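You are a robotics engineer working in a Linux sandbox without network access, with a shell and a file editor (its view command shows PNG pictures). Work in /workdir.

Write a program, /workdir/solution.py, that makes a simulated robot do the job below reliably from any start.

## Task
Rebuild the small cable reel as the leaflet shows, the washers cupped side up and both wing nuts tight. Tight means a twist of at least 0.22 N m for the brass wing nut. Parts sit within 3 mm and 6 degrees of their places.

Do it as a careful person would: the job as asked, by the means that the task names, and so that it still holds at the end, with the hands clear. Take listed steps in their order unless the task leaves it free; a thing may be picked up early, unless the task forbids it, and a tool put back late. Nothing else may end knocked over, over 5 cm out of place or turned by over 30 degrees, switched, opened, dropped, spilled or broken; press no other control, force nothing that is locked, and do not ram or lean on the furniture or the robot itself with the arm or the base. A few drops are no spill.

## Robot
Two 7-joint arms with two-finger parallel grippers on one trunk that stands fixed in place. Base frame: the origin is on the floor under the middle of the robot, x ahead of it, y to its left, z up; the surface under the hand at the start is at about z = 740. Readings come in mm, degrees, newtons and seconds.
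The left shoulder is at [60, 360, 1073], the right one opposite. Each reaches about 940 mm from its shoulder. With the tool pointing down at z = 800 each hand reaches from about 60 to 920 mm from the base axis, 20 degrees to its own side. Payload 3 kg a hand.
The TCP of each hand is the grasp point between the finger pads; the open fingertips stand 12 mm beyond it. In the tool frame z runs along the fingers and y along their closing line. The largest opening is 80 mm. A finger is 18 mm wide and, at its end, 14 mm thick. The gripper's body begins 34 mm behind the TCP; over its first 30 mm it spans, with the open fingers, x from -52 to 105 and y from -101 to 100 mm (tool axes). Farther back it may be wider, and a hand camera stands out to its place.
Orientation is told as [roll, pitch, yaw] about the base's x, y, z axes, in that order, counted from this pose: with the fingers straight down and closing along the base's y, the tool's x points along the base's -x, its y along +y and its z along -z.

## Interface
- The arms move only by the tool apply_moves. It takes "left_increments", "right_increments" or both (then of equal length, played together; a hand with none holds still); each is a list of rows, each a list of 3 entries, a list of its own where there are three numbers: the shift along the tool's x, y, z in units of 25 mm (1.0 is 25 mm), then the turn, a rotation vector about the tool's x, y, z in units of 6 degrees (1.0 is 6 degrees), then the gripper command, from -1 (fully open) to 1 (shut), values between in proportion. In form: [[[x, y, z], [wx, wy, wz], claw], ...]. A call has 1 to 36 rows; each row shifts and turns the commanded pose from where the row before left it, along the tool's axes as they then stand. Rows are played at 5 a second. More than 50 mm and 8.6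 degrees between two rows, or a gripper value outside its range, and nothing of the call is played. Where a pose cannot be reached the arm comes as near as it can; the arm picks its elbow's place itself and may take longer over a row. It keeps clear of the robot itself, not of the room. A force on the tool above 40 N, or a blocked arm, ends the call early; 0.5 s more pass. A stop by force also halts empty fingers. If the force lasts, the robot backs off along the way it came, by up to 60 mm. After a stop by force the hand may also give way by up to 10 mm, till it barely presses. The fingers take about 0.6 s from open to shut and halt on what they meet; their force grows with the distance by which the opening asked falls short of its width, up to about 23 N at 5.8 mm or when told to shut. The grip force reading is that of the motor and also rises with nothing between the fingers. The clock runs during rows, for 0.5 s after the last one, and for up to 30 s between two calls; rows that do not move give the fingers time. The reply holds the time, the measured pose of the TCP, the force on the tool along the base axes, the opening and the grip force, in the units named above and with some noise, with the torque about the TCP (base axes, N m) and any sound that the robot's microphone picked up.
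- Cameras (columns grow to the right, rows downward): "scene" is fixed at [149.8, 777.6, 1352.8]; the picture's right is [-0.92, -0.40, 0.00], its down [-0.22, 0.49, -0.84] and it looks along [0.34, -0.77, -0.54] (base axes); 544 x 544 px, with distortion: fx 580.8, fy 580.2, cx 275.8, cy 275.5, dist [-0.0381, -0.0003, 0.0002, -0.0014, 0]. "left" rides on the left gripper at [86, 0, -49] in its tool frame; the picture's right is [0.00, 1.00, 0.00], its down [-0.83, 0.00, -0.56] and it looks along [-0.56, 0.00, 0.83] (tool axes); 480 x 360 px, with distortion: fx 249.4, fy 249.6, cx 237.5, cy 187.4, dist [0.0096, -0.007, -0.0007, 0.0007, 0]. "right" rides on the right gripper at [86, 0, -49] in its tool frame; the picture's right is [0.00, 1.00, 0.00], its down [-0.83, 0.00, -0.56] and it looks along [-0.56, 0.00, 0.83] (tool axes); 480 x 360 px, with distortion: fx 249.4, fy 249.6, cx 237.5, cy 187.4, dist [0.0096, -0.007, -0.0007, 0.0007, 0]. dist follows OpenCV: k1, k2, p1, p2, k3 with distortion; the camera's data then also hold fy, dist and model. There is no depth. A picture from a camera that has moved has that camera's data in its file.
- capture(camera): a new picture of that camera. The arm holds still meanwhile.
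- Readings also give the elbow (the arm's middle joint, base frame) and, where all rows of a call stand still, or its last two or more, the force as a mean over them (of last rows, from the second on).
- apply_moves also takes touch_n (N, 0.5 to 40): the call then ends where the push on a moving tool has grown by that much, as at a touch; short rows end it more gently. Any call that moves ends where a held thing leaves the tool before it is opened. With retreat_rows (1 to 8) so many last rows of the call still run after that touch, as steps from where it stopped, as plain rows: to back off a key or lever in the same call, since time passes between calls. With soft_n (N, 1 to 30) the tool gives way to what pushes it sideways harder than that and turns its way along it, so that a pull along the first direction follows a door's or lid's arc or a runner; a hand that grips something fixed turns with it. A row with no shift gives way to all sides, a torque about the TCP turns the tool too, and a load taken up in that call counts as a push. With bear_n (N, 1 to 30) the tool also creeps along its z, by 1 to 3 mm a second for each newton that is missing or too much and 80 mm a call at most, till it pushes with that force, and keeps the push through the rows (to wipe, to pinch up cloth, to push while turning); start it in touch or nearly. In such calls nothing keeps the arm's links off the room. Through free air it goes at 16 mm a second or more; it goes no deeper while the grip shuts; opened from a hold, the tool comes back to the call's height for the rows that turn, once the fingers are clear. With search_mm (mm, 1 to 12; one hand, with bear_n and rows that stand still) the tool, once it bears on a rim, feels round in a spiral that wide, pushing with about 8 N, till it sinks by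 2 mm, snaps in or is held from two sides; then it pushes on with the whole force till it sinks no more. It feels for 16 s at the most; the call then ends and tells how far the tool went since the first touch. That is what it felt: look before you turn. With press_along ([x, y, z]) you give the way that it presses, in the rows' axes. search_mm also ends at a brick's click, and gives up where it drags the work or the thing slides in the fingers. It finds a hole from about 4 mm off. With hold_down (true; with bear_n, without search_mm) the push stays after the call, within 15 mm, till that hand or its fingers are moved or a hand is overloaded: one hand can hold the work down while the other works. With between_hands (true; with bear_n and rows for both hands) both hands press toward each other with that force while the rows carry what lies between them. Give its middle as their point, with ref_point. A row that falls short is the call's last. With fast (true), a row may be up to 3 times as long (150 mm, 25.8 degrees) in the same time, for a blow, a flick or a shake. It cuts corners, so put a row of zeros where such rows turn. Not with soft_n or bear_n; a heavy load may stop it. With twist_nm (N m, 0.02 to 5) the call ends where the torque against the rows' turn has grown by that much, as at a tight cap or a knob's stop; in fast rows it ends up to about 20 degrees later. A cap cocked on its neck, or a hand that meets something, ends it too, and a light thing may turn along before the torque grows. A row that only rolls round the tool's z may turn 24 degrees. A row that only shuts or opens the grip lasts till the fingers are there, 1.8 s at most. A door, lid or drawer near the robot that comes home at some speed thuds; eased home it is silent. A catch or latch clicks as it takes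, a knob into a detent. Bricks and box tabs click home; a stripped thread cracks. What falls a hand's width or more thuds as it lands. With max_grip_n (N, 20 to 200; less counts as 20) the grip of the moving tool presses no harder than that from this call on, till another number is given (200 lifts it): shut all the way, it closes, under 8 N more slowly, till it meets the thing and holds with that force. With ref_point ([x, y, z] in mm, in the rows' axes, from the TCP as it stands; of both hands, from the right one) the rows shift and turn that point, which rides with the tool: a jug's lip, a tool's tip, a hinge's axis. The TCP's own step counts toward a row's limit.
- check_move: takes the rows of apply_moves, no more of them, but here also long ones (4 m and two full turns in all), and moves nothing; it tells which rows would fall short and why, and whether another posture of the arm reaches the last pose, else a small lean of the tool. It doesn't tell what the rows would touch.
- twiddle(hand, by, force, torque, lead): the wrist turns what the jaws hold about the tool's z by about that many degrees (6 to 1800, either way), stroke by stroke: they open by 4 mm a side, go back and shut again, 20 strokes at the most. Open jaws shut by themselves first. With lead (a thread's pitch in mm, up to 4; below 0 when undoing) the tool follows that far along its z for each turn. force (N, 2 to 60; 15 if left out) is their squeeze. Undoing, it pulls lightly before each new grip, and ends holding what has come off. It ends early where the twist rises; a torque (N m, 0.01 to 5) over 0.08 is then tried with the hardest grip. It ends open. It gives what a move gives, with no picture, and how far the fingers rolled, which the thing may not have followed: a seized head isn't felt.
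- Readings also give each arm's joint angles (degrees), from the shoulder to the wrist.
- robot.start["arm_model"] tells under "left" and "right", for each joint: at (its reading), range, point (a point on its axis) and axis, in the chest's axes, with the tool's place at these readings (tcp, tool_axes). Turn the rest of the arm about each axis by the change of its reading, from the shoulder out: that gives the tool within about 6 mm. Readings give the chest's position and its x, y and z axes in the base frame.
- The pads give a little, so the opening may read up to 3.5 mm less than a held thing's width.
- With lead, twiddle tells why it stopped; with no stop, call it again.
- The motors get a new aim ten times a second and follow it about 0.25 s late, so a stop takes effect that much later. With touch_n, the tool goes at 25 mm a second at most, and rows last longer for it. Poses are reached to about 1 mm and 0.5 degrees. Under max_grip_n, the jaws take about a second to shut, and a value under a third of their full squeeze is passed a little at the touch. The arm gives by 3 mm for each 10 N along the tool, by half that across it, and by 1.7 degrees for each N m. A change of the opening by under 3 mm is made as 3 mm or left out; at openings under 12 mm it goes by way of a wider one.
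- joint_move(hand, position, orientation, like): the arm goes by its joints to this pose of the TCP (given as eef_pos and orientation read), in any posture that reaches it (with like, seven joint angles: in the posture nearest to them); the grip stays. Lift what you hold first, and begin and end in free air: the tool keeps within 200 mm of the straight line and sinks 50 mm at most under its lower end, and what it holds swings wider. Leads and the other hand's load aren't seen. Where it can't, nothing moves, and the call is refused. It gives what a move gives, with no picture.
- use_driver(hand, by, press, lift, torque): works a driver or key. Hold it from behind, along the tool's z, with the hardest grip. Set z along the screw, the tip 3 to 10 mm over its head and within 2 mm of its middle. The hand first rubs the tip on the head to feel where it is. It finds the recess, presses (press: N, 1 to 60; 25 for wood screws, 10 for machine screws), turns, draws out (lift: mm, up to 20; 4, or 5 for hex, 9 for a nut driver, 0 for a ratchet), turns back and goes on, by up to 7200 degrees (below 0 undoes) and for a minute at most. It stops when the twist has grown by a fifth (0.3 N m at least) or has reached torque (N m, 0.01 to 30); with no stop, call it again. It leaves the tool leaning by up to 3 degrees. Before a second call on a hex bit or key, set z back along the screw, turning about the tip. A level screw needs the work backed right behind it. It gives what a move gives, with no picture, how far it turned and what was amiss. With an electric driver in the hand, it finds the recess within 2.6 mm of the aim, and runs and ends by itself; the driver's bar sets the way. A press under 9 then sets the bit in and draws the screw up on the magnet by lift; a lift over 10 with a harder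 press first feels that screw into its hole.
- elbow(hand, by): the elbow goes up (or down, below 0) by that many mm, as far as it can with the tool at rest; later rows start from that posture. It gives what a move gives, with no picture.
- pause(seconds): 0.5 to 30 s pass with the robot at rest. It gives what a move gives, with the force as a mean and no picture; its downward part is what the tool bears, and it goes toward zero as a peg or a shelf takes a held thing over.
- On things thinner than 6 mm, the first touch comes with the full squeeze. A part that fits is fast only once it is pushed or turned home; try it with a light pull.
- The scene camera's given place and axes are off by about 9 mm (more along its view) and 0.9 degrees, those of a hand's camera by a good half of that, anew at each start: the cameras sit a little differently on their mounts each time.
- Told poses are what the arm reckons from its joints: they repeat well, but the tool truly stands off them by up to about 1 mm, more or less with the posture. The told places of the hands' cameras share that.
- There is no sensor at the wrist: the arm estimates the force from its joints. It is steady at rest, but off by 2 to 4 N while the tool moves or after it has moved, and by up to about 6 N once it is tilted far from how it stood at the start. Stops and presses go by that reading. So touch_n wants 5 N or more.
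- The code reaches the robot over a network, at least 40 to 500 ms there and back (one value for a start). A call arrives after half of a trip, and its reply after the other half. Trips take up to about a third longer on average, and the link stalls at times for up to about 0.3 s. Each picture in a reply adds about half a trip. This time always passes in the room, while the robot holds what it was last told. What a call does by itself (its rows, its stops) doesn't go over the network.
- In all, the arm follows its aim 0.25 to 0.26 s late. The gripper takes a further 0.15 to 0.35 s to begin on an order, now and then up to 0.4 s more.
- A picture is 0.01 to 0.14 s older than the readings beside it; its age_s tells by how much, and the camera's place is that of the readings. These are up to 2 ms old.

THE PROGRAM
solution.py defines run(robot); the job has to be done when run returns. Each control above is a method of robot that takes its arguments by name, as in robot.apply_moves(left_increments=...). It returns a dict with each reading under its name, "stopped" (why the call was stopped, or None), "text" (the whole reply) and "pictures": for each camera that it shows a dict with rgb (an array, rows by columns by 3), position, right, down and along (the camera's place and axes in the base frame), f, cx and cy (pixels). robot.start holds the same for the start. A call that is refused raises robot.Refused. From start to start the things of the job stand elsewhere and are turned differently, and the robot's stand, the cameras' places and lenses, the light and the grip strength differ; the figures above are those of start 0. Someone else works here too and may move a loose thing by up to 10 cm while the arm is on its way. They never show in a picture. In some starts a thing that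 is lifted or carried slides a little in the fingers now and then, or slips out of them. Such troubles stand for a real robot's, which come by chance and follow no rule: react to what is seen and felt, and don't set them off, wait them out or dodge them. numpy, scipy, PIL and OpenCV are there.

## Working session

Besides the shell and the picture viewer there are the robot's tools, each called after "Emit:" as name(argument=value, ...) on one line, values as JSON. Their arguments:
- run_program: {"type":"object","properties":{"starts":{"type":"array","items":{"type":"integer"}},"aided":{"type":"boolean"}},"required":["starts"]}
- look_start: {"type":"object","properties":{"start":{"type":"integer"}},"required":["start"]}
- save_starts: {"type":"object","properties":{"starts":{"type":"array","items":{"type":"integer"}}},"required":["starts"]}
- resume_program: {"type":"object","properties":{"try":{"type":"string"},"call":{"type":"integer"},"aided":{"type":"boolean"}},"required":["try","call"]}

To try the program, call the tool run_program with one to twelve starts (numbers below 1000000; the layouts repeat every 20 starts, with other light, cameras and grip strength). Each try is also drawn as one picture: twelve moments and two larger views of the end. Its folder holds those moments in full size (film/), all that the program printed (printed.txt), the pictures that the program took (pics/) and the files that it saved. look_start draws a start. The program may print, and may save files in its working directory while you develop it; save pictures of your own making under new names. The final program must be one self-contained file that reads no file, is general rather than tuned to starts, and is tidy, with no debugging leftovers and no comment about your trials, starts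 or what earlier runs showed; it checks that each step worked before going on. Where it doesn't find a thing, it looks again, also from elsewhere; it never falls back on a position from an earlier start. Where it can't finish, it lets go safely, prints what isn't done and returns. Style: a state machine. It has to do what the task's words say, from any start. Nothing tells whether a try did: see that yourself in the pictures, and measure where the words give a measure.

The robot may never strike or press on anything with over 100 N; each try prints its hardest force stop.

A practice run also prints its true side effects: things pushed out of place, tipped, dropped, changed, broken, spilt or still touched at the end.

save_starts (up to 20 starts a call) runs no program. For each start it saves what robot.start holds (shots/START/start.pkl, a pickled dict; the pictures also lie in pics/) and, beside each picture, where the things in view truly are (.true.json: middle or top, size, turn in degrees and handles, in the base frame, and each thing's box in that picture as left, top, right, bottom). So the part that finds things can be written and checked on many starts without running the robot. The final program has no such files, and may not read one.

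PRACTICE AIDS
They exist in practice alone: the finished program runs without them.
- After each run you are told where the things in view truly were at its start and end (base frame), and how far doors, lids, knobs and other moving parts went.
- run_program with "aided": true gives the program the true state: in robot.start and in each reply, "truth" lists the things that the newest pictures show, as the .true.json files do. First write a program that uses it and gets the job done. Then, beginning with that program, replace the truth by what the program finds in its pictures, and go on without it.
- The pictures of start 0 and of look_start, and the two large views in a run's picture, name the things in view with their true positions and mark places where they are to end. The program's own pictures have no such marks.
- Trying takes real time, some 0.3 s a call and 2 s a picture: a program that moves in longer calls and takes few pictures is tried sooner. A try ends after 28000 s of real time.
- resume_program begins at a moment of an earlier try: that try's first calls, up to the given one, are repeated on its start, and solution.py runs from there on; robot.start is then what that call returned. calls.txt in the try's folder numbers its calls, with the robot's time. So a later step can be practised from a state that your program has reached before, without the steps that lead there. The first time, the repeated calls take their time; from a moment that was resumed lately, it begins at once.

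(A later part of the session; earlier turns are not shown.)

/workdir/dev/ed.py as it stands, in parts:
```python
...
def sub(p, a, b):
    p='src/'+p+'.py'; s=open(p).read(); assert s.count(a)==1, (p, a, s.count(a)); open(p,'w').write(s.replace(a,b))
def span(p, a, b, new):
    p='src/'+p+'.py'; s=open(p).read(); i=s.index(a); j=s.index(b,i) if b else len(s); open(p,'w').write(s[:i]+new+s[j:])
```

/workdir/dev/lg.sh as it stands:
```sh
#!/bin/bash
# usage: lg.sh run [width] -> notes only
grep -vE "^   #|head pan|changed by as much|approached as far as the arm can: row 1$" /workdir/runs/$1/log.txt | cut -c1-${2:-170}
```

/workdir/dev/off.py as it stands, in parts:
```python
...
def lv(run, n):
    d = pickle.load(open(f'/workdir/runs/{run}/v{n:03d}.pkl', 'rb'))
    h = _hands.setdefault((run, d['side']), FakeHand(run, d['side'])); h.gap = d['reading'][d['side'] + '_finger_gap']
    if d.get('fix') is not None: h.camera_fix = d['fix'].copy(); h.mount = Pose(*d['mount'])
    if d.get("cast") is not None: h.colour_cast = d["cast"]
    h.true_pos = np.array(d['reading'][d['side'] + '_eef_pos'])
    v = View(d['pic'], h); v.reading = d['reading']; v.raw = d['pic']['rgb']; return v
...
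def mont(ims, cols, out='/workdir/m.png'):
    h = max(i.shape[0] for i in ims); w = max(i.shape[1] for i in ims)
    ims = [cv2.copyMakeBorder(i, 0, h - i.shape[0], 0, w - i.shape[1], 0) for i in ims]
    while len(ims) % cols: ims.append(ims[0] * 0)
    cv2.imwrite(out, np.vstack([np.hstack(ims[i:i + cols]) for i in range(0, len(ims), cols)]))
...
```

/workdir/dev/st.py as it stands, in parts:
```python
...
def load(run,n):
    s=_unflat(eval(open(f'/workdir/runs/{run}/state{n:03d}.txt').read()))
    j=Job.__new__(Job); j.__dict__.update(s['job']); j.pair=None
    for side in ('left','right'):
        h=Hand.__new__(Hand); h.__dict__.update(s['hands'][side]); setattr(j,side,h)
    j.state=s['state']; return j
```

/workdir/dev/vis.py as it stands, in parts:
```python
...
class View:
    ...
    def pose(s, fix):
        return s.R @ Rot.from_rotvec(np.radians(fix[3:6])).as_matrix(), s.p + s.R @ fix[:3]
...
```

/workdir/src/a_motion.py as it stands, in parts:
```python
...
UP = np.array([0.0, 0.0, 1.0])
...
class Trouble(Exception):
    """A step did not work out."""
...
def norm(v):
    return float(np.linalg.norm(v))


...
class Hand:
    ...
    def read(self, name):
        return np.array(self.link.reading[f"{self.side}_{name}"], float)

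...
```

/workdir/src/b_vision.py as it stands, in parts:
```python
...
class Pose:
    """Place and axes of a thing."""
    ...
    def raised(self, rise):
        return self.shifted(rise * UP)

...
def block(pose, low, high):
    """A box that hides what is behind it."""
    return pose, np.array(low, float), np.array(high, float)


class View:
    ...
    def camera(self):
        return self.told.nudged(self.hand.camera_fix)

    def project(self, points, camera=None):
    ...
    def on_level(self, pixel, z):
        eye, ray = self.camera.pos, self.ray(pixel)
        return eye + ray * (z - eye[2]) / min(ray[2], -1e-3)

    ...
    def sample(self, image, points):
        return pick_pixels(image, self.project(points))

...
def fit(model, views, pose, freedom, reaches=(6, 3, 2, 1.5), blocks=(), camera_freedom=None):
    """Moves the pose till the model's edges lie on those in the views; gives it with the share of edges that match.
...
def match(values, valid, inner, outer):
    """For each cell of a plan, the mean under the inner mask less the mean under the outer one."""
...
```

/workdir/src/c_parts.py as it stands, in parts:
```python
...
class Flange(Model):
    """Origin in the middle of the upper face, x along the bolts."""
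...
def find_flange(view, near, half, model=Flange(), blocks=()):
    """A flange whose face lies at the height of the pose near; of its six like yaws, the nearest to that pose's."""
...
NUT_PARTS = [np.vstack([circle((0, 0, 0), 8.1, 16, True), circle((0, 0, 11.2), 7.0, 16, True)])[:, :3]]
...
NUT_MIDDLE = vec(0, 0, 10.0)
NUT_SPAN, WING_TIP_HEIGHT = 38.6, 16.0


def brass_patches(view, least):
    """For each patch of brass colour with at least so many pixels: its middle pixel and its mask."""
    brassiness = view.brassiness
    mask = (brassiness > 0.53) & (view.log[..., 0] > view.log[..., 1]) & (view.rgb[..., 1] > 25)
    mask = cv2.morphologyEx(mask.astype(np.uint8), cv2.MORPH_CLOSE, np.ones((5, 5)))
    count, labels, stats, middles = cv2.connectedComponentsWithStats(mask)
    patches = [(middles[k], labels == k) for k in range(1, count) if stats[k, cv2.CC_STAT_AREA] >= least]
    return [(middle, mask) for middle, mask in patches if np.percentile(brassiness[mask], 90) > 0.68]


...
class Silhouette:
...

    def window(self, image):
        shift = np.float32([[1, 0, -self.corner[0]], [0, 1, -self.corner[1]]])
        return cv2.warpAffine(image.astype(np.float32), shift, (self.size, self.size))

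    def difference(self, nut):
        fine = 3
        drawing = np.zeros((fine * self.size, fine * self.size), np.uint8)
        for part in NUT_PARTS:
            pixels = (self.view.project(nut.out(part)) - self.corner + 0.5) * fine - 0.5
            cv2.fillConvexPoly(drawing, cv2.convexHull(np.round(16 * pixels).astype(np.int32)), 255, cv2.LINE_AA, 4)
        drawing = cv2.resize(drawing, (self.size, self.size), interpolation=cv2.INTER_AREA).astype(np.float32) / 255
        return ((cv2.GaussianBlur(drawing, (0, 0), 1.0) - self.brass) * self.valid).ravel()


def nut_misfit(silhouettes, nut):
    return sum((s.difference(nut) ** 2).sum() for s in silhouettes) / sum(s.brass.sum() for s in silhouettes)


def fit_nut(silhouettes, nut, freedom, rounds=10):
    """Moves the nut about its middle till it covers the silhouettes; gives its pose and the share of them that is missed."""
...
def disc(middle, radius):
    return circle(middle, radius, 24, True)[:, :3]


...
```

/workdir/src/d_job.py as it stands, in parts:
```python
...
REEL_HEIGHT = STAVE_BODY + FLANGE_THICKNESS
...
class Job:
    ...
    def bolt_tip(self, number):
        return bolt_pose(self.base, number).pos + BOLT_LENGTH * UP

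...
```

```bash
cd /workdir && cat src/f_top.py
```

```text
    # ------------------------------------------------------------ top flange

    def plan_top(self, start, ends):
        """The best way to carry the flange to one of these poses: its cost, the hands' poses on the flange, and that pose."""
        sink = 5.0 if start.pos[2] > LOOSE_FACE - 15.0 else -2.0

        def cost(hand, grip, end):
            tools = [start @ grip, end @ grip]
            lifted = [tool.raised(TOP_TRAVEL - flange.pos[2]) for tool, flange in zip(tools, (start, end))]
            outline = tools[0].out([(105, 25, -40), (105, -25, -40), (35, 100, -40), (35, -100, -40), (35, 60, -40), (35, -60, -40)])
            crowding = max(0.0, 92.0 - np.linalg.norm(outline[:, :2] - self.base.pos[:2], axis=1).min())
            swing = hand.angles_for(tools[1])[2] - hand.angles_for(tools[0])[2]
            wound = abs(swing - wrap(end.yaw - start.yaw)) > 90
            return hand.strain(*tools, *lifted) + 6.0 * crowding + 1000.0 * wound

        def choices(hand, middle, end):
            for direction in range(0, 360, 6):
                if all(abs(wrap(flange.yaw + direction - middle)) <= 80 for flange in (start, end)):
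                    grips = {lean: rim_grip(direction, lean, sink) for lean in (0, 8, 16, 24)}
                    yield from ((cost(hand, grip, end) + abs(lean - 8), direction, grip) for lean, grip in grips.items())

        def nearness(grips, flange):
            wrists = [flange.out(grip.backed(WRIST_BEHIND).pos)[:2] for grip in grips]
            return min(off_segment(wrists[0], SHOULDER["right"][:2], wrists[1]), off_segment(wrists[1], SHOULDER["left"][:2], wrists[0]))

        plans = []
        for end in ends:
            for left, right in itertools.product(choices(self.left, 90, end), choices(self.right, -90, end)):
                askew, grips = abs(wrap(left[1] - right[1] - 180)), (left[2], right[2])
                if askew <= 18:
                    near = min(nearness(grips, flange) for flange in (start, end))
                    plans.append((left[0] + right[0] + 2.0 * askew + 1.5 * max(0.0, 230.0 - near), grips, end))
        return min(plans, key=lambda plan: plan[0], default=(math.inf, None, None))

    def plan_carry(self):
        """The hands' poses on the flange and where to take it: onto the reel or, if that is too awkward, round on its stand first."""
        seats = (self.reel, self.reel.turned(180))
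        cost, grips, end = self.plan_top(self.top, seats)
        for swing in (-50, -25, 25, 50) if cost > 90.0 else ():
            first = self.plan_top(self.top, [self.top.turned(swing)])
            worst = max(first[0], self.plan_top(self.top.turned(swing), seats)[0]) + 40.0
            if worst < cost:
                cost, grips, end = worst, *first[1:]
        dbg("  top plan", cost, end in seats, [heading((self.top @ g).pos - self.top.pos) for g in grips], [180 - g.tilt for g in grips], wrap(end.yaw - self.top.yaw))
        return grips, end

    def sight_top(self, view, guess, freedom):
        top, share = fit(Flange(holes=True), [view], guess, freedom, (5, 3, 2, 1.5))
        dbg("  top seen", top.pos - guess.pos, rotvec_of(top.axes @ guess.axes.T), round(share, 2))
        if share < 0.5:
            raise Trouble("the top flange is not where it should be")
        return top

    def take_top(self):
        hands = (self.left, self.right)
        grips, end = self.plan_carry()
        pair = Pair(hands, grips, self.top.at(TOP_TRAVEL + 20), 12.0, 180 * round(wrap(end.yaw - self.reel.yaw) / 180))
        for hand, tool in reversed(list(zip(hands, pair.tools(pair.aim, pair.spread)))):
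            hand.set_gap(80)
            hand.travel(tool, tool.pos[2] + 30)
        self.top = between(*[self.sight_top(hand.look(), self.top, (6, 6, 1, 0, 0, 4)) for hand in hands])
        self.pair = pair
        pair.go(self.top.at(pair.aim.pos[2]), self.top.raised(25), step=25)
        pair.go(pair.led(self.top), step=5, touch_n=8)
        pair.go(pair.led(self.top), spread=1.0, step=4)
        pair.go(pair.led(self.top), spread=-5.0, step=2)
        pair.go(pair.aim.raised(15), step=5)
        dbg("  squeeze", pair.squeeze)
        if pair.squeeze < 2.0:
            raise Trouble("the flange is not between the hands")
        if norm(end.pos - self.reel.pos) < 1.0:
            return "set_top"
        self.top = Pose(self.top.pos, yaw=end.yaw)
        return "check_top"

    def set_top(self):
        pair = self.pair

        def seat(rise):
            return self.reel.raised(rise).turned(pair.half_turn)

        tips = BOLT_LENGTH - STAVE_BODY
        pair.go(pair.aim.at(TOP_TRAVEL), seat(0).at(TOP_TRAVEL), seat(tips + 8))
        dbg("  squeeze", pair.squeeze)
        if pair.squeeze < 2.0:
            raise Trouble("the flange has left the hands")
        hidden = [block(pair.flange, (-100, -100, -13), (100, 100, 1))]
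        sightings = [fit(Drum(), [hand.look()], self.base, (6, 6, 2, 0, 0, 4), (8, 5, 3, 2, 1.5), hidden) for hand in pair.hands]
        dbg("  base seen", [(base.pos - self.base.pos, round(base.yaw - self.base.yaw, 2), round(share, 2)) for base, share in sightings])
        if min(share for _, share in sightings) < 0.4:
            raise Trouble("the reel is not where it was")
        self.base = between(*[base for base, _ in sightings]).at(self.base.pos[2])
        for offset in SEARCH:
            for rise in (tips + 4, tips + 3):
                pair.go(pair.led(seat(rise).shifted(offset)), step=4)
            pair.carry(pair.led(seat(tips - 7).shifted(offset)), step=2)
            dbg("  lag", pair.flange.pos - seat(tips - 7).pos, [hand.read("ft_force") for hand in pair.hands])
            if pair.flange.pos[2] < seat(tips - 4.5).pos[2]:
                break
            pair.go(pair.aim.raised(10), step=4)
        else:
            raise Trouble("the flange does not go over the bolts")
        pair.carry(pair.led(seat(14)), step=4)
        pair.carry(pair.led(seat(-2)), step=2)
        dbg("  lag", pair.flange.pos - seat(0).pos, [hand.read("ft_force") for hand in pair.hands])
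        self.let_go_of_top()
        seen = [self.sight_top(hand.look(), seat(0), (3, 3, 3, 2, 2, 2)) for hand in pair.hands]
        if np.mean([top.pos[2] for top in seen]) > self.reel.pos[2] + 2.0:
            raise Trouble("the flange is not down on the staves")
        self.top_on = True
        self.rest(self.left)
        return "find_washer"

    def let_go_of_top(self):
        pair, self.pair = self.pair, None
        pair.carry(pair.aim.raised(2), spread=12, step=3)
        pair.go(pair.aim.at(TOP_TRAVEL + 30), step=20)

    def put_top_back(self):
        pair = self.pair
        if pair and pair.squeeze > 2.0:
            pair.go(pair.aim.at(TOP_TRAVEL), self.top.at(TOP_TRAVEL), self.top.raised(12))
            pair.carry(pair.led(self.top.raised(-2)), step=2)
        if pair:
            self.let_go_of_top()

    def check_top(self):
        self.put_top_back()
        for hand in (self.left, self.right):
            self.rest(hand)
        view = self.right.look_at(self.reel.pos, 280, self.right.bearing(self.reel.pos), 15)
        top = find_flange(view, self.reel.raised(5), 200.0)
        if top is None:
            top, view = self.locate_top()
            view = self.right.look_at(top.pos, 240, self.right.bearing(top.pos), 15)
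            top = fit(Flange(), [view], top, (6, 6, 6, 0, 0, 4))[0]
        self.top = along_holes([view], top)
        dbg("  top located", self.top.pos - self.reel.pos, self.top.yaw)
        if norm(self.top.pos[:2] - self.base.pos[:2]) > FLANGE_RADIUS:
            self.rest(self.right)
            return "check_staves"
        if self.top.pos[2] > self.reel.pos[2] + 2.0:
            return "take_top"
        self.top_on = True
        return "find_washer"
```

```bash
cd /workdir && cat dev/ed.py dev/st.py dev/off.py dev/at.py | head -90; grep -h "nut on bolt" runs/042_start*/log.txt | head -40
```

```text
import os; os.chdir('/workdir')
def sub(p, a, b):
    p='src/'+p+'.py'; s=open(p).read(); assert s.count(a)==1, (p, a, s.count(a)); open(p,'w').write(s.replace(a,b))
def span(p, a, b, new):
    p='src/'+p+'.py'; s=open(p).read(); i=s.index(a); j=s.index(b,i) if b else len(s); open(p,'w').write(s[:i]+new+s[j:])
exec(open('/workdir/dev/off.py').read())
_src=open('/workdir/dev/hooks.py').read(); exec(_src[_src.index('def _unflat'):_src.index('def _note')])
def load(run,n):
    s=_unflat(eval(open(f'/workdir/runs/{run}/state{n:03d}.txt').read()))
    j=Job.__new__(Job); j.__dict__.update(s['job']); j.pair=None
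    for side in ('left','right'):
        h=Hand.__new__(Hand); h.__dict__.update(s['hands'][side]); setattr(j,side,h)
    j.state=s['state']; return j
import glob, pickle, json, re, sys, time, os
dbg = lambda *a: None
exec(compile(''.join(open(_f).read() for _f in sorted(glob.glob('/workdir/src/*.py'))), 'src', 'exec'))
np.set_printoptions(precision=2, suppress=True, linewidth=200)
class FakeHand:
    def __init__(s, run, side):
        s.side = side; s.camera_fix = np.zeros(6); s.gap = 80; s.colour_cast = np.zeros(3, np.float32)
        s.mount = Pose(CAMERA_PLACE, np.array([[0, 1, 0], [-.827, 0, -.562], [-.562, 0, .827]]).T)
        s.mount.axes = camera_pose(dict(position=[0,0,0], right=s.mount.axes[:,0], down=s.mount.axes[:,1], along=s.mount.axes[:,2])).axes
        s.mount.pos = vec(85.5, 0, -48.6)
_hands = {}
def lv(run, n):
    d = pickle.load(open(f'/workdir/runs/{run}/v{n:03d}.pkl', 'rb'))
    h = _hands.setdefault((run, d['side']), FakeHand(run, d['side'])); h.gap = d['reading'][d['side'] + '_finger_gap']
    if d.get('fix') is not None: h.camera_fix = d['fix'].copy(); h.mount = Pose(*d['mount'])
    if d.get("cast") is not None: h.colour_cast = d["cast"]
    h.true_pos = np.array(d['reading'][d['side'] + '_eef_pos'])
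    v = View(d['pic'], h); v.reading = d['reading']; v.raw = d['pic']['rgb']; return v
def tr(start, name):
    return [t for t in json.load(open(f'/workdir/shots/{start % 20}/pics/000_scene.true.json'))['things'] if name in t['name']]
def draw(v, items, sc=2.0, crop=None):
    im = cv2.resize(v.raw[..., ::-1], None, fx=sc, fy=sc, interpolation=cv2.INTER_CUBIC)
    allq = []
    for model, pose, col in items:
        P = pose.out(model.outline(pose.into(v.camera.pos))[:, :3]) if hasattr(model, 'outline') else pose.out(model)
        for q in v.project(P[v.sees(P)]):
            allq.append(q); cv2.circle(im, tuple(int(round(x)) for x in ((q + .5) * sc - .5) * 16), 12, col, -1, cv2.LINE_AA, 4)
    if crop and allq:
        c = (np.mean(allq, 0) * sc).astype(int); im = cv2.copyMakeBorder(im, crop, crop, crop, crop, 0)[c[1]:c[1] + 2 * crop, c[0]:c[0] + 2 * crop]
    return np.ascontiguousarray(im[::-1, ::-1])
def mont(ims, cols, out='/workdir/m.png'):
    h = max(i.shape[0] for i in ims); w = max(i.shape[1] for i in ims)
    ims = [cv2.copyMakeBorder(i, 0, h - i.shape[0], 0, w - i.shape[1], 0) for i in ims]
    while len(ims) % cols: ims.append(ims[0] * 0)
    cv2.imwrite(out, np.vstack([np.hstack(ims[i:i + cols]) for i in range(0, len(ims), cols)]))
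RED, GRN = (0, 0, 255), (0, 255, 0)
START_AT = "check_staves"
MAX_TROUBLES = 3
  nut on bolt [ 0.09  1.29 -9.31] 2.46 13.82 0.2815796
  nut on bolt [  0.5   -0.53 -16.61] 0.7 100.88 0.50223446
  nut on bolt [ 0.28  0.4  -9.18] 2.3 14.46 0.3187059
  nut on bolt [  1.33   0.03 -17.2 ] 2.77 153.88 0.70338225
  nut on bolt [  0.2   -0.62 -16.61] 0.86 84.68 0.49177116
  nut on bolt [  1.27  -0.11 -17.14] 2.62 147.34 0.68561673
  nut on bolt [ -0.01  -0.59 -16.57] 1.11 71.96 0.5183672
  nut on bolt [  1.11  -0.61 -16.87] 0.62 133.79 0.5866365
  nut on bolt [-0.2   1.36 -9.55] 2.73 0.56 0.24580272
  nut on bolt [  0.46   0.9  -16.78] 2.32 134.57 0.44094527
  nut on bolt [ 0.18  1.03 -9.01] 2.73 1.08 0.21562742
  nut on bolt [  0.23   1.01 -12.38] 1.95 164.01 0.22660172
  nut on bolt [  0.35   0.89 -12.11] 2.01 163.95 0.22274615
  nut on bolt [-0.02  0.62 -8.94] 2.54 7.38 0.27767164
  nut on bolt [  0.36  -0.87 -16.04] 0.74 87.55 0.5246022
  nut on bolt [ 0.5  -0.06 -9.51] 2.5 7.86 0.2988126
  nut on bolt [  1.65  -0.46 -18.19] 2.51 153.82 0.62915665
  nut on bolt [  0.39  -0.66 -16.1 ] 0.7 82.32 0.5175347
  nut on bolt [  1.38  -0.54 -18.53] 1.7 146.06 0.5770428
  nut on bolt [  0.29  -1.02 -15.89] 0.64 70.91 0.5435643
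  nut on bolt [  0.81  -1.01 -17.28] 0.92 127.0 0.6644736
  nut on bolt [ 0.12  1.23 -9.64] 2.8 10.52 0.35634008
  nut on bolt [  0.33   0.26 -15.03] 0.47 72.62 0.50679785
  nut on bolt [  0.94   0.93 -17.11] 2.66 142.01 0.6567391
  nut on bolt [-0.22  1.53 -9.62] 2.47 4.74 0.25827295
  nut on bolt [ -0.21  -0.02 -13.23] 2.27 146.14 0.3911226
  nut on bolt [ -0.56  -0.72 -12.7 ] 1.25 106.17 0.32583597
```

```bash
cd /workdir && cat src/b_vision.py
```

```text
# ---------------------------------------------------------------- seeing

class Pose:
    """Place and axes of a thing."""

    def __init__(self, pos, axes=None, yaw=0.0):
        self.pos = np.array(pos, float)
        self.axes = turn(yaw=yaw) if axes is None else np.array(axes, float)

    @property
    def yaw(self):
        return heading(self.axes[:, 0])

    @property
    def tilt(self):
        return math.degrees(math.acos(min(1.0, max(-1.0, self.axes[2, 2]))))

    def out(self, points):
        return np.asarray(points, float) @ self.axes.T + self.pos

    def into(self, points):
        return (np.asarray(points, float) - self.pos) @ self.axes

    def __matmul__(self, other):
        return Pose(self.out(other.pos), self.axes @ other.axes)

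    def inverse(self):
        return Pose(-self.pos @ self.axes, self.axes.T)

    def shifted(self, shift):
        return Pose(self.pos + shift, self.axes)

    def raised(self, rise):
        return self.shifted(rise * UP)

    def at(self, height):
        return Pose(at_height(self.pos, height), self.axes)

    def backed(self, distance):
        """Drawn back along its own z."""
        return self.shifted(-distance * self.axes[:, 2])

    def turned(self, yaw):
        """Turned about its own z."""
        return Pose(self.pos, self.axes @ turn(yaw=yaw))

    def nudged(self, step):
        """Shifted and turned along its own axes."""
        return Pose(self.out(step[:3]), self.axes @ spin(step[3:6]))


def camera_pose(picture):
    u, _, vt = np.linalg.svd(np.array([picture["right"], picture["down"], picture["along"]], float).T)
    return Pose(picture["position"], u @ vt)


def block(pose, low, high):
    """A box that hides what is behind it."""
    return pose, np.array(low, float), np.array(high, float)


class View:
    """A picture of a hand's camera, and how the room maps into it."""

    def __init__(self, picture, hand):
        self.hand = hand
        self.rgb = cv2.GaussianBlur(np.asarray(picture["rgb"], np.float32), (0, 0), 0.6)
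        self.log = np.log(self.rgb + 6.0) - hand.colour_cast
        self.tool = Pose(hand.true_pos, camera_pose(picture).axes @ hand.mount.axes.T)
        self.told = self.tool @ hand.mount
        self.focal = vec(picture["f"], picture.get("fy", picture["f"]))
        self.centre = vec(picture["cx"], picture["cy"])
        self.dist = np.array(picture.get("dist", np.zeros(5)), float)
        self.fingers = []
        for sign in (1, -1):
            for x, near, far, z0, z1 in ((10.5, -1.5, 15.5, -13.5, 13.5), (12.5, 0.0, 29.0, -60.0, -9.0)):
                y0, y1 = sorted((sign * (hand.gap / 2 + near), sign * (hand.gap / 2 + far)))
                self.fingers.append(block(self.tool, (-x, y0, z0), (x, y1, z1)))

    @property
    def camera(self):
        return self.told.nudged(self.hand.camera_fix)

    def project(self, points, camera=None):
        q = (camera or self.camera).into(points)
        depth = np.maximum(q[..., 2], 1e-3)
        x, y = np.clip(q[..., 0] / depth, -2, 2), np.clip(q[..., 1] / depth, -2, 2)
        k1, k2, p1, p2, k3 = self.dist
        r = np.minimum(x * x + y * y, 2.0)
        radial = 1 + r * (k1 + r * (k2 + r * k3))
        return np.stack([x * radial + 2 * p1 * x * y + p2 * (r + 2 * x * x),
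                         y * radial + p1 * (r + 2 * y * y) + 2 * p2 * x * y], -1) * self.focal + self.centre

    def ray(self, pixel):
        lens = np.array([[self.focal[0], 0, self.centre[0]], [0, self.focal[1], self.centre[1]], [0, 0, 1]])
        flat = cv2.undistortPoints(np.asarray(pixel, float).reshape(1, 1, 2), lens, self.dist).ravel()
        return self.camera.axes @ np.r_[flat, 1.0] / math.hypot(norm(flat), 1.0)

    def on_level(self, pixel, z):
        eye, ray = self.camera.pos, self.ray(pixel)
        return eye + ray * (z - eye[2]) / min(ray[2], -1e-3)

    def sees(self, points, blocks=()):
        """Which of the points are in the picture and behind neither a finger nor one of the blocks."""
        camera = self.camera
        pixels = self.project(points, camera)
        rows, columns = self.rgb.shape[:2]
        seen = np.all((pixels > 4) & (pixels < (columns - 5, rows - 5)), -1) & (camera.into(points)[..., 2] > 10)
        for pose, low, high in (*self.fingers, *blocks):
            eye = pose.into(camera.pos)
            ray = pose.into(points) - eye
            ray = np.where(np.abs(ray) < 1e-6, 1e-6, ray)
            a, b = (low - eye) / ray, (high - eye) / ray
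            enter, leave = np.minimum(a, b).max(-1), np.maximum(a, b).min(-1)
            seen &= ~((enter < leave) & (enter < 1.0) & (leave > 0.0))
        return seen

    def sample(self, image, points):
        return pick_pixels(image, self.project(points))

    def plan(self, image, middle, half, cell):
        """The image as seen from straight above at the height of middle: values, where they hold, and their places."""
        ticks = np.arange(-half, half + cell / 2, cell)
        x, y = np.meshgrid(middle[0] + ticks, middle[1] + ticks, indexing="ij")
        points = np.stack([x, y, np.full_like(x, middle[2])], -1)
        return self.sample(image, points), self.sees(points), points

    @property
    def blue(self):
        return self.log[..., 2]

    @property
    def brassiness(self):
        return self.log[..., 1] - self.log[..., 2]

    @property
    def greyness(self):
        return self.log[..., 2] - self.log[..., 0]

    @property
    def yellowness(self):
        return self.log[..., 1] - 0.55 * self.log[..., 0] - 0.45 * self.log[..., 2]

    @property
    def brown(self):
        """1 where the picture shows dark wood, as of the staves and the table."""
        smooth = cv2.GaussianBlur(np.dstack([self.greyness, self.yellowness]), (0, 0), 1.5)
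        return ((smooth[..., 0] < -0.16) & (smooth[..., 1] < 0.006)).astype(np.float32)


def crossing(sightings):
    """The point nearest to the rays of these (view, pixel) pairs."""
    across = [np.eye(3) - np.outer(view.ray(pixel), view.ray(pixel)) for view, pixel in sightings]
    return np.linalg.solve(sum(across), sum(a @ view.camera.pos for a, (view, _) in zip(across, sightings)))


def pick_pixels(image, pixels):
    return map_coordinates(image, [pixels[..., 1], pixels[..., 0]], order=1, mode="nearest")


def segment(a, b, bright, spacing=3.0, margin=1.5):
    """Rows of an outline: point, direction of the edge, direction of its brighter side."""
    a, b = np.array(a, float), np.array(b, float)
    length = norm(b - a)
    along = (b - a) / length
    steps = np.linspace(margin, length - margin, max(2, round(length / spacing)))
    return np.c_[a + steps[:, None] * along, np.tile(np.r_[along, bright], (len(steps), 1))]


def circle(middle, radius, count, bright_outside):
    angles = np.arange(count) * 2 * np.pi / count
    out = np.stack([np.cos(angles), np.sin(angles), 0 * angles], 1)
    return np.c_[np.asarray(middle, float) + radius * out, np.cross(UP, out), out if bright_outside else -out]


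def rectangle(pose, half_x, half_y, bright_outside, spacing=3.0):
    sign = 1 if bright_outside else -1
    sides = [segment((k * half_x, -half_y, 0), (k * half_x, half_y, 0), (k * sign, 0, 0), spacing, 2.5) for k in (-1, 1)]
    sides += [segment((-half_x, k * half_y, 0), (half_x, k * half_y, 0), (0, k * sign, 0), spacing, 2.5) for k in (-1, 1)]
    return placed(np.vstack(sides), pose)


def placed(outline, pose):
    return np.c_[pose.out(outline[:, :3]), outline[:, 3:6] @ pose.axes.T, outline[:, 6:] @ pose.axes.T]


def find_edges(view, image, outline, reach, either_way=False):
    """Looks across each piece of the outline for its edge; gives pixels, normals and which were found."""
    points = outline[:, :3]
    pixels = view.project(points)
    along = view.project(points + outline[:, 3:6]) - pixels
    along /= np.maximum(np.linalg.norm(along, axis=1, keepdims=True), 1e-9)
    normal = np.stack([-along[:, 1], along[:, 0]], 1)
    normal *= np.sign((normal * (view.project(points + outline[:, 6:]) - pixels)).sum(1))[:, None]
    offsets = np.arange(-reach - 1.25, reach + 1.26, 0.25)
    line = pixels[:, None] + offsets[None, :, None] * normal[:, None]
    profile = sum(pick_pixels(image, line + k * along[:, None]) for k in (-1, 0, 1)) / 3
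    slope, offsets = (profile[:, 8:] - profile[:, :-8]) / 2.0, offsets[4:-4]
    if either_way:
        slope = np.abs(slope)
    peak = (slope[:, 1:-1] >= slope[:, :-2]) & (slope[:, 1:-1] >= slope[:, 2:])
    best = 1 + (peak * slope[:, 1:-1] * np.exp(-0.5 * (offsets[1:-1] / reach) ** 2)).argmax(1)
    index = np.arange(len(points))
    before, top, after = slope[index, best - 1], slope[index, best], slope[index, best + 1]
    fine = np.clip(0.5 * (before - after) / np.minimum(before - 2 * top + after, -1e-9), -1, 1)
    found = peak[index, best - 1] & (top > 0.025 * np.median(profile, 1).clip(20.0))
    return pixels + (offsets[best] + 0.25 * fine)[:, None] * normal, normal, found


class Model:
    """The edges of a thing that a camera at a given place can see, and the colour plane that shows them."""
    either_way = False

    def plane(self, view):
        return view.rgb[..., 1]

    def outline(self, eye):
        raise NotImplementedError


def fit(model, views, pose, freedom, reaches=(6, 3, 2, 1.5), blocks=(), camera_freedom=None):
    """Moves the pose till the model's edges lie on those in the views; gives it with the share of edges that match.

    freedom tells how far the pose may be off along and about its own axes (0: not at all).
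    With camera_freedom the place of the camera on its hand is corrected too.
    """
    hand = views[0].hand
    spread = np.r_[freedom, np.zeros(6) if camera_freedom is None else camera_freedom].astype(float)
    free = spread > 0
    state = np.r_[np.zeros(6), hand.camera_fix]
    share = 0.0
    for reach in reaches:
        now, sightings, expected = pose.nudged(state), [], 0
        for view in views:
            outline = model.outline(now.into(view.camera.pos))
            outline = outline[view.sees(now.out(outline[:, :3]), blocks)]
            pixels, normals, found = find_edges(view, model.plane(view), placed(outline, now), reach, model.either_way)
            sightings.append((view, outline[found, :3], pixels[found], normals[found]))
            expected += len(outline)
        if sum(len(s[1]) for s in sightings) < 12:
            return pose, 0.0

        def misses(values):
            trial = state.copy()
            trial[free] = values
            there = pose.nudged(trial)
            return np.concatenate([((view.project(there.out(points), view.told.nudged(trial[6:])) - pixels) * normals).sum(1)
                                   for view, points, pixels, normals in sightings])

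        soft = max(0.3, reach / 4)
        for _ in range(4):
            values = state[free]
            miss = misses(values)
            slopes = np.stack([(misses(values + 0.01 * unit) - miss) / 0.01 for unit in np.eye(len(values))], 1)
            weight = 1 / (1 + (miss / soft) ** 2) / (2.5 * soft) ** 2
            state[free] -= np.linalg.solve(slopes.T @ (slopes * weight[:, None]) + np.diag(spread[free] ** -2.0),
                                           slopes.T @ (weight * miss) + values / spread[free] ** 2)
        hand.camera_fix = state[6:].copy()
        share = float((np.abs(misses(state[free])) < 0.8).sum() / expected)
    return pose.nudged(state), share


def best_fit(model, views, guesses, *arguments):
    return max((fit(model, views, guess, *arguments) for guess in guesses), key=lambda result: result[1])


def match(values, valid, inner, outer):
    """For each cell of a plan, the mean under the inner mask less the mean under the outer one."""
    weight = valid.astype(np.float32)
    means = []
    for mask in (inner, outer):
        kernel = mask.astype(np.float32) / mask.sum()
        cover = cv2.filter2D(weight, -1, kernel, borderType=cv2.BORDER_CONSTANT)
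        total = cv2.filter2D(values.astype(np.float32) * weight, -1, kernel, borderType=cv2.BORDER_CONSTANT)
        means.append(np.where(cover > 0.5, total / np.maximum(cover, 1e-3), np.nan))
    return np.nan_to_num(means[0] - means[1], nan=-1.0)


def peaks(score, count, radius):
    score, found = score.copy(), []
    for _ in range(count):
        i, j = np.unravel_index(score.argmax(), score.shape)
        if score[i, j] <= 0:
            break
        found.append((i, j))
        score[max(0, i - radius):i + radius + 1, max(0, j - radius):j + radius + 1] = -1
    return found


def cell_grid(half, cell):
    ticks = np.arange(-round(half / cell), round(half / cell) + 1) * cell
    return np.meshgrid(ticks, ticks, indexing="ij")
```

```bash
cd /workdir && cat > /tmp/e1.py <<'EOF'
exec(open('/workdir/dev/ed.py').read())
span('c_parts', 'def brass_patches', '    def window(self, image):', '''def brass_patches(view, least, level=BRASS):
    """For each patch of brass colour with at least so many pixels: its middle pixel and its mask."""
    brassiness = view.brassiness
    mask = (brassiness > level) & (view.log[..., 0] > view.log[..., 1]) & (view.rgb[..., 1] > 25)
    mask = cv2.morphologyEx(mask.astype(np.uint8), cv2.MORPH_CLOSE, np.ones((5, 5)))
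    count, labels, stats, middles = cv2.connectedComponentsWithStats(mask)
    patches = [(middles[k], labels == k) for k in range(1, count) if stats[k, cv2.CC_STAT_AREA] >= least]
    return [(middle, mask) for middle, mask in patches if np.percentile(brassiness[mask], 90) > level + 0.15]


def has_nut(view, tip):
    """Whether brass shows round the tip of a bolt."""
    rings = np.vstack([disc(tip - 4 * UP, radius) for radius in (5, 7, 9, 11, 13)])
    return np.percentile(view.sample(view.brassiness, rings), 88) > PALE_BRASS - 0.08


class Silhouette:
    """The patch of brass that a view shows nearest to a point, to be compared with a wing nut in some pose."""

    def __init__(self, view, point, within, level=BRASS):
        self.view = view
        scale = view.focal[0] / norm(point - view.camera.pos)
        expected = view.project(point)
        patches = [patch for patch in brass_patches(view, 60 * scale ** 2, level) if norm(patch[0] - expected) < within * scale]
        if not patches:
            raise Trouble("the wing nut is not where it was")
        self.middle, mask = min(patches, key=lambda patch: norm(patch[0] - expected))
        self.size = 2 * round(30 * scale)
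        self.corner = np.round(self.middle).astype(int) - self.size // 2
        near = cv2.dilate(mask.astype(np.uint8), np.ones((5, 5)))
        self.brass = self.window(np.clip(0.5 + (view.brassiness - level) / 0.28, 0, 1) * near)
        self.valid = self.window(np.ones(mask.shape))

''')
span('c_parts', '    def difference(self, nut):', 'def nut_misfit', '''    def drawing(self, parts):
        fine = 3
        drawing = np.zeros((fine * self.size, fine * self.size), np.uint8)
        for points in parts:
            pixels = (self.view.project(points) - self.corner + 0.5) * fine - 0.5
            cv2.fillConvexPoly(drawing, cv2.convexHull(np.round(16 * pixels).astype(np.int32)), 255, cv2.LINE_AA, 4)
        drawing = cv2.resize(drawing, (self.size, self.size), interpolation=cv2.INTER_AREA).astype(np.float32) / 255
        return cv2.GaussianBlur(drawing, (0, 0), 1.0)

    def without(self, points):
        """Leaves out what a thing with these corners covers."""
        self.valid *= 1 - self.drawing([points])
        return self

    def difference(self, nut):
        return ((self.drawing([nut.out(part) for part in NUT_PARTS]) - self.brass) * self.valid).ravel()


''')
sub('c_parts', 'NUT_SPAN, WING_TIP_HEIGHT = 38.6, 16.0\n', 'NUT_SPAN, WING_TIP_HEIGHT = 38.6, 16.0\nBRASS, PALE_BRASS = 0.53, 0.33\n')
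EOF
python3 /tmp/e1.py && cat > /tmp/t1.py <<'EOF'
exec(open('/workdir/dev/st.py').read())
ims=[]
for run in sorted(glob.glob('/workdir/runs/042_start*')):
    run=run.split('/')[-1]; L=open(f'/workdir/runs/{run}/log.txt').read().split('\n')
    caps=[]; st=0
    for l in L:
        m=re.match(r'   #(\d+) capture',l)
        if m: caps.append(int(m.group(1)))
        m=re.match(r'STATE \w+ after call (\d+)',l)
        if m: st=int(m.group(1))
        if 'nut on bolt' in l:
            j=load(run,st); views=[lv(run,n) for n in caps[-2:]]
            seen=find_flange(views[1], j.reel, 100.0) 
            seen,share=fit(Flange(),[views[1]],seen or j.reel,(6,6,1,0,0,6),(14,8,4,2,1.5),[block(j.reel,(-55,-21,0),(55,21,24))])
            j.base=seen.raised(-REEL_HEIGHT)
            c=views[1].on_level(views[1].centre,866)
            tip=min((j.bolt_tip(k) for k in (0,1)),key=lambda t:norm(t-c))
            out=[]
            for level in (0.53,0.40,0.33,0.27):
                try:
                    S=[Silhouette(v,tip,20.0,level).without(np.vstack([disc(tip,4.5),disc(tip-4*UP,4.5)])) for v in views]
                    g=min((Pose(tip-13*UP,yaw=y) for y in range(0,180,15)),key=lambda n:nut_misfit(S,n))
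                    nut,mis=fit_nut(S,g,(1,1,5,1,1,20))
                    out.append(f'{(nut.pos-tip).round(1)} {nut.yaw:4.0f} {mis:.2f}')
                    if level==0.33 and len(ims)<16: ims.append(cv2.resize((np.dstack([S[0].brass*S[0].valid,S[0].drawing([nut.out(p) for p in NUT_PARTS]),S[0].brass*S[0].valid])*255).astype(np.uint8),(200,200)))
                except Trouble as t: out.append('x')
            print(run[4:],caps[-1],' | '.join(out))
mont(ims,8)
EOF
python3 /tmp/t1.py
```

```text
start0 267 [ 0.1  1.3 -9.4]   14 0.16 | [ 0.2  0.9 -8.7]   14 0.08 | [ 0.3  0.6 -8.4]   14 0.06 | [ 0.4  0.5 -8.2]   14 0.04
start0 419 [  0.5  -0.4 -15.9]  101 0.22 | [  0.5  -0.6 -15.7]  101 0.11 | [  0.5  -0.7 -15.6]  101 0.07 | [  0.5  -0.7 -15.6]  101 0.05
start0 445 [ 0.3  0.5 -9.3]   14 0.19 | [ 0.4 -0.  -8.5]   14 0.10 | [ 0.5 -0.2 -8.2]   14 0.07 | [ 0.6 -0.4 -7.9]   14 0.06
start0 614 [ -1.9   5.8 -19.2]  148 1.01 | [ -3.1   7.2 -18.3]  146 0.62 | [ -3.3   7.3 -17.8]  147 0.53 | [ -3.4   7.5 -17.5]  148 0.48
start0 618 [  0.2  -0.5 -15.9]   85 0.22 | [  0.2  -0.7 -15.6]   84 0.10 | [  0.1  -0.8 -15.5]   84 0.07 | [  0.2  -0.8 -15.5]   84 0.05
start0 648 [  1.   0. -16.]  148 0.35 | [  0.8  -0.3 -15.7]  148 0.12 | [  0.8  -0.5 -15.5]  148 0.09 | [  0.7  -0.6 -15.5]  148 0.06
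start0 682 [  0.   -0.5 -15.9]   72 0.24 | [  0.   -0.7 -15.6]   72 0.11 | [  0.   -0.7 -15.5]   72 0.07 | [  0.   -0.8 -15.4]   72 0.05
start0 686 [  0.9  -0.5 -15.8]  134 0.27 | [  0.8  -0.7 -15.6]  134 0.16 | [  0.8  -0.8 -15.4]  134 0.13 | [  0.7  -0.8 -15.1]  134 0.05
start10 384 [-0.2  1.4 -9.6]    1 0.13 | [-0.2  0.9 -8.9]    0 0.07 | [-0.2  0.7 -8.7]    0 0.05 | [-0.2  0.6 -8.4]    0 0.04
start10 536 [  0.5   0.9 -16.3]  135 0.18 | [  0.2   0.7 -15.9]  135 0.11 | [  0.1   0.5 -15.8]  135 0.08 | [ -0.    0.4 -15.7]  135 0.06
start10 596 [ 0.2  1.  -9. ]    1 0.12 | [ 0.1  0.6 -8.5]    1 0.06 | [ 0.1  0.4 -8.1]    0 0.05 | [ 0.1  0.2 -7.9]    0 0.04
start10 696 [  0.2   1.  -12.4]  164 0.12 | [  0.1   0.6 -11.9]  164 0.07 | [  0.    0.4 -11.6]  164 0.05 | [ -0.    0.2 -11.4]  164 0.05
start10 708 [  0.4   0.9 -12.2]  164 0.11 | [  0.2   0.5 -11.6]  164 0.07 | [  0.1   0.3 -11.4]  164 0.05 | [  0.1   0.1 -11.2]  164 0.04
start13 220 [-0.   0.6 -9. ]    7 0.15 | [-0.1  0.2 -8.3]    8 0.09 | [-0.1 -0.  -8.1]    8 0.07 | [-0.  -0.2 -7.9]    8 0.05
start13 419 [  1.4   3.4 -15.4]   87 0.34 | [  1.5   3.5 -15.1]   87 0.21 | [  1.5   3.5 -15. ]   87 0.16 | [  1.6   3.4 -14.9]   87 0.12
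start13 443 [ 0.5 -0.  -9.6]    8 0.17 | [ 0.5 -0.5 -8.9]    8 0.10 | [ 0.5 -0.7 -8.6]    8 0.08 | [ 0.6 -0.9 -8.4]    8 0.06
start13 612 [  1.3  -0.5 -16.9]  154 0.32 | [  1.2  -0.9 -16.4]  154 0.21 | [  1.2  -1.1 -16.3]  154 0.18 | [  1.   -1.3 -15.9]  154 0.09
start13 616 [  0.3  -0.5 -15.4]   82 0.23 | [  0.4  -0.8 -15.1]   82 0.12 | [  0.4  -0.9 -15. ]   82 0.08 | [  0.4  -0.9 -15. ]   82 0.06
start13 646 [  1.   -0.7 -17. ]  147 0.28 | [  0.9  -1.  -16.6]  147 0.18 | [  0.8  -1.2 -16.4]  147 0.15 | [  0.8  -1.3 -16.4]  147 0.13
start13 685 [  0.3  -0.8 -15.3]   71 0.25 | [  0.3  -1.1 -15. ]   71 0.13 | [  0.3  -1.2 -14.9]   71 0.09 | [  0.3  -1.2 -14.8]   71 0.06
start13 689 [  0.5  -0.8 -16.2]  127 0.34 | [  0.4  -1.1 -15.8]  127 0.22 | [  0.4  -1.3 -15. ]  128 0.09 | [  0.4  -1.4 -14.9]  128 0.06
start16 300 [ 0.1  1.2 -9.7]   11 0.21 | [ 0.2  0.7 -8.5]   11 0.10 | [ 0.3  0.5 -8.1]   11 0.07 | [ 0.3  0.2 -7.7]   11 0.05
start16 448 [  0.3   0.3 -14.6]   73 0.23 | [  0.4   0.1 -14.3]   72 0.12 | [  0.4  -0.  -14.1]   72 0.08 | [  0.4  -0.1 -14. ]   72 0.06
start16 476 [  0.7   0.9 -16.2]  142 0.31 | [  0.5   0.5 -15.6]  143 0.11 | [  0.4   0.4 -15.4]  143 0.08 | [  0.3   0.2 -15.3]  143 0.05
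start3 243 [-0.2  1.5 -9.7]    5 0.14 | [-0.1  1.1 -9. ]    5 0.07 | [-0.1  0.8 -8.6]    5 0.05 | [-0.1  0.6 -8.4]    5 0.04
start3 384 [ -0.2  -0.  -13.4]  146 0.39 | [ -0.3  -0.3 -13.5]  146 0.38 | [ -0.4  -0.5 -13.5]  146 0.38 | [ -0.4  -0.7 -13.4]  146 0.38
start3 414 [ -0.5  -0.7 -12.9]  106 0.31 | [ -0.5  -0.7 -13.4]  105 0.31 | [ -0.5  -0.7 -13.6]  105 0.31 | [ -0.5  -0.7 -13.7]  105 0.31
```

```bash
cd /workdir && dev/lg.sh 042_start16 120 | awk '/STATE run_down/{c++} c>=1' | grep -vE "swing" | head -70
```

```text
STATE run_down after call 296
  reel seen [ 0.24 -0.85 -0.41] -0.28 0.9
  nut on bolt [ 0.12  1.23 -9.64] 2.8 10.52 0.35634008
  stroke 0 [ 399.3 -113.   867.9] [-9.1 -5.3 22.2] -0.06 15.4
  stroke 1 [ 400.  -112.6  867.1] [-7.1 -4.8 22.5] 0.13 15.4
  stroke 2 [ 399.9 -112.7  866.7] [-6.3 -6.9 21.7] 0.09 15.4
  stroke 3 [ 400.1 -112.5  865.9] [-5.7 -4.1 20.9] -0.04 15.4
  stroke 4 [ 401.  -112.4  865.5] [-4.  -4.5 18. ] 0.02 15.4
  stroke 5 [ 400.9 -112.2  865.3] [-4.7 -3.9 20.7] 0.11 15.4
      >> stopped in row 3 (right hand): the torque grew by the amount asked; the commanded pose is now the measured one
  twist 0.02 [-7.  -5.7 20.1]
  twist -0.05 [-6.5 -3.  19.7]
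  twist -0.03 [-8.6 -4.  20.3]
  twist 0.03 [-6.7 -4.9 18.6]
  stroke 6 [ 401.5 -112.   865.4] [-6.  -6.5 19.7] 0.09 15.4
      >> stopped in row 4 (right hand): the torque grew by the amount asked; the commanded pose is now the measured one
  twist 0.06 [-6.2 -7.7 22.5]
  twist -0.06 [-4.4 -5.7 24. ]
  twist -0.11 [-7.5 -6.7 23.6]
  twist -0.01 [-7.2 -6.7 22.8]
  stroke 7 [ 401.7 -109.5  865.3] [-9.9 -0.3 21.5] 0.13 14.5
  stroke 8 [ 403.4 -109.7  865.6] [ 4.4 -4.7 13.2] -0.05 14.4
      >> stopped in row 3 (right hand): the torque grew by the amount asked; the commanded pose is now the measured one
  twist 0.09 [-6.9 -6.3 20.4]
  twist -0.04 [-5.  -9.3 19.4]
  twist 0.05 [-5.7 -8.3 19.3]
  twist 0.04 [ -6.3 -10.6  18.5]
  stroke 9 [ 400.9 -108.4  865.6] [-8.7 -0.9 14. ] 0.02 14.4
  stroke 10 [ 399.8 -110.4  868.1] [ 2.3 -9.5 18.4] 0.09 14.2
  stroke 11 [ 396.4 -105.8  867.4] [-7.4  2.3 17. ] 0.05 14.0
TROUBLE run_down the fingers are not on the nut's barrel
STATE check_small_parts after call 439
   NEW 444 bolted reel flange [395. -70. 803.] -72.0 0
   NEW 444 reel stave [339. -57. 797.] -12.0 0
   NEW 444 reel stave [434. -26. 797.] -132.0 0
   NEW 444 reel stave [ 413. -125.  797.] 108.0 0
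   NEW 444 reel stave [ 356. -112.  797.] -132.0 0
   NEW 444 reel stave [377. -15. 797.] -72.0 0
   NEW 444 reel stave [452. -81. 797.] 168.0 0
  reel located (array([12.3 ,  9.65,  0.7 ]), -7.921048331077316)
  washer placed [ 0.08 -0.46  0.89] 1.16 0.88
  on [0, 1] [0]
STATE run_down after call 444
  reel seen [-0.42 -0.31 -0.18] 0.03 0.94
  nut on bolt [  0.33   0.26 -15.03] 0.47 72.62 0.50679785
      >> stopped in row 22 (right hand): the torque grew by the amount asked; the commanded pose is now the measured one
  twist 0.22 [-5.6 -4.  20.6]
  twist 0.29 [-8.5 -4.1 19.9]
  twist 0.33 [-6.7 -2.2 17.6]
  twist 0.42 [-6.8 -4.3 24.6]
  twist 0.52 [-8.8 -4.8 25.3]
  stroke 0 [ 406.1 -100.1  867. ] [-8.8 -4.8 25.3] 0.56 16.0
   NEW 472 reel stave [442. -28. 797.] -138.0 0
   NEW 472 reel stave [388. -11. 797.] -78.0 0
  reel located (array([ 3.61, -0.5 ,  0.55]), -4.486986022876806)
  reel seen [-0.18 -0.05  0.03] 0.01 0.92
  nut on bolt [  0.94   0.93 -17.11] 2.66 142.01 0.6567391
STATE find_nut after call 476
  board [ 464.68 -350.33  749.  ] 1.42 0.94
  nuts [array([ 346.3 , -444.54,  756.46])]
STATE take_nut after call 478
  nut found [ 346.28 -444.01  756.25] 87.47 157.24 -0.33 0.024803406
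TROUBLE take_nut there is no room to take the wing nut
STATE check_small_parts after call 482
  reel located (array([0.17, 0.5 , 0.6 ]), 0.08610889331026783)
  washer placed [ 0.22 -0.36  1.08] 1.2 0.75
  washer placed [ 0.29 -0.18  1.12] 1.42 0.88
  on [0, 1] []
STATE find_nut after call 487
  board [ 464.71 -350.48  749.  ] 1.27 0.92
```

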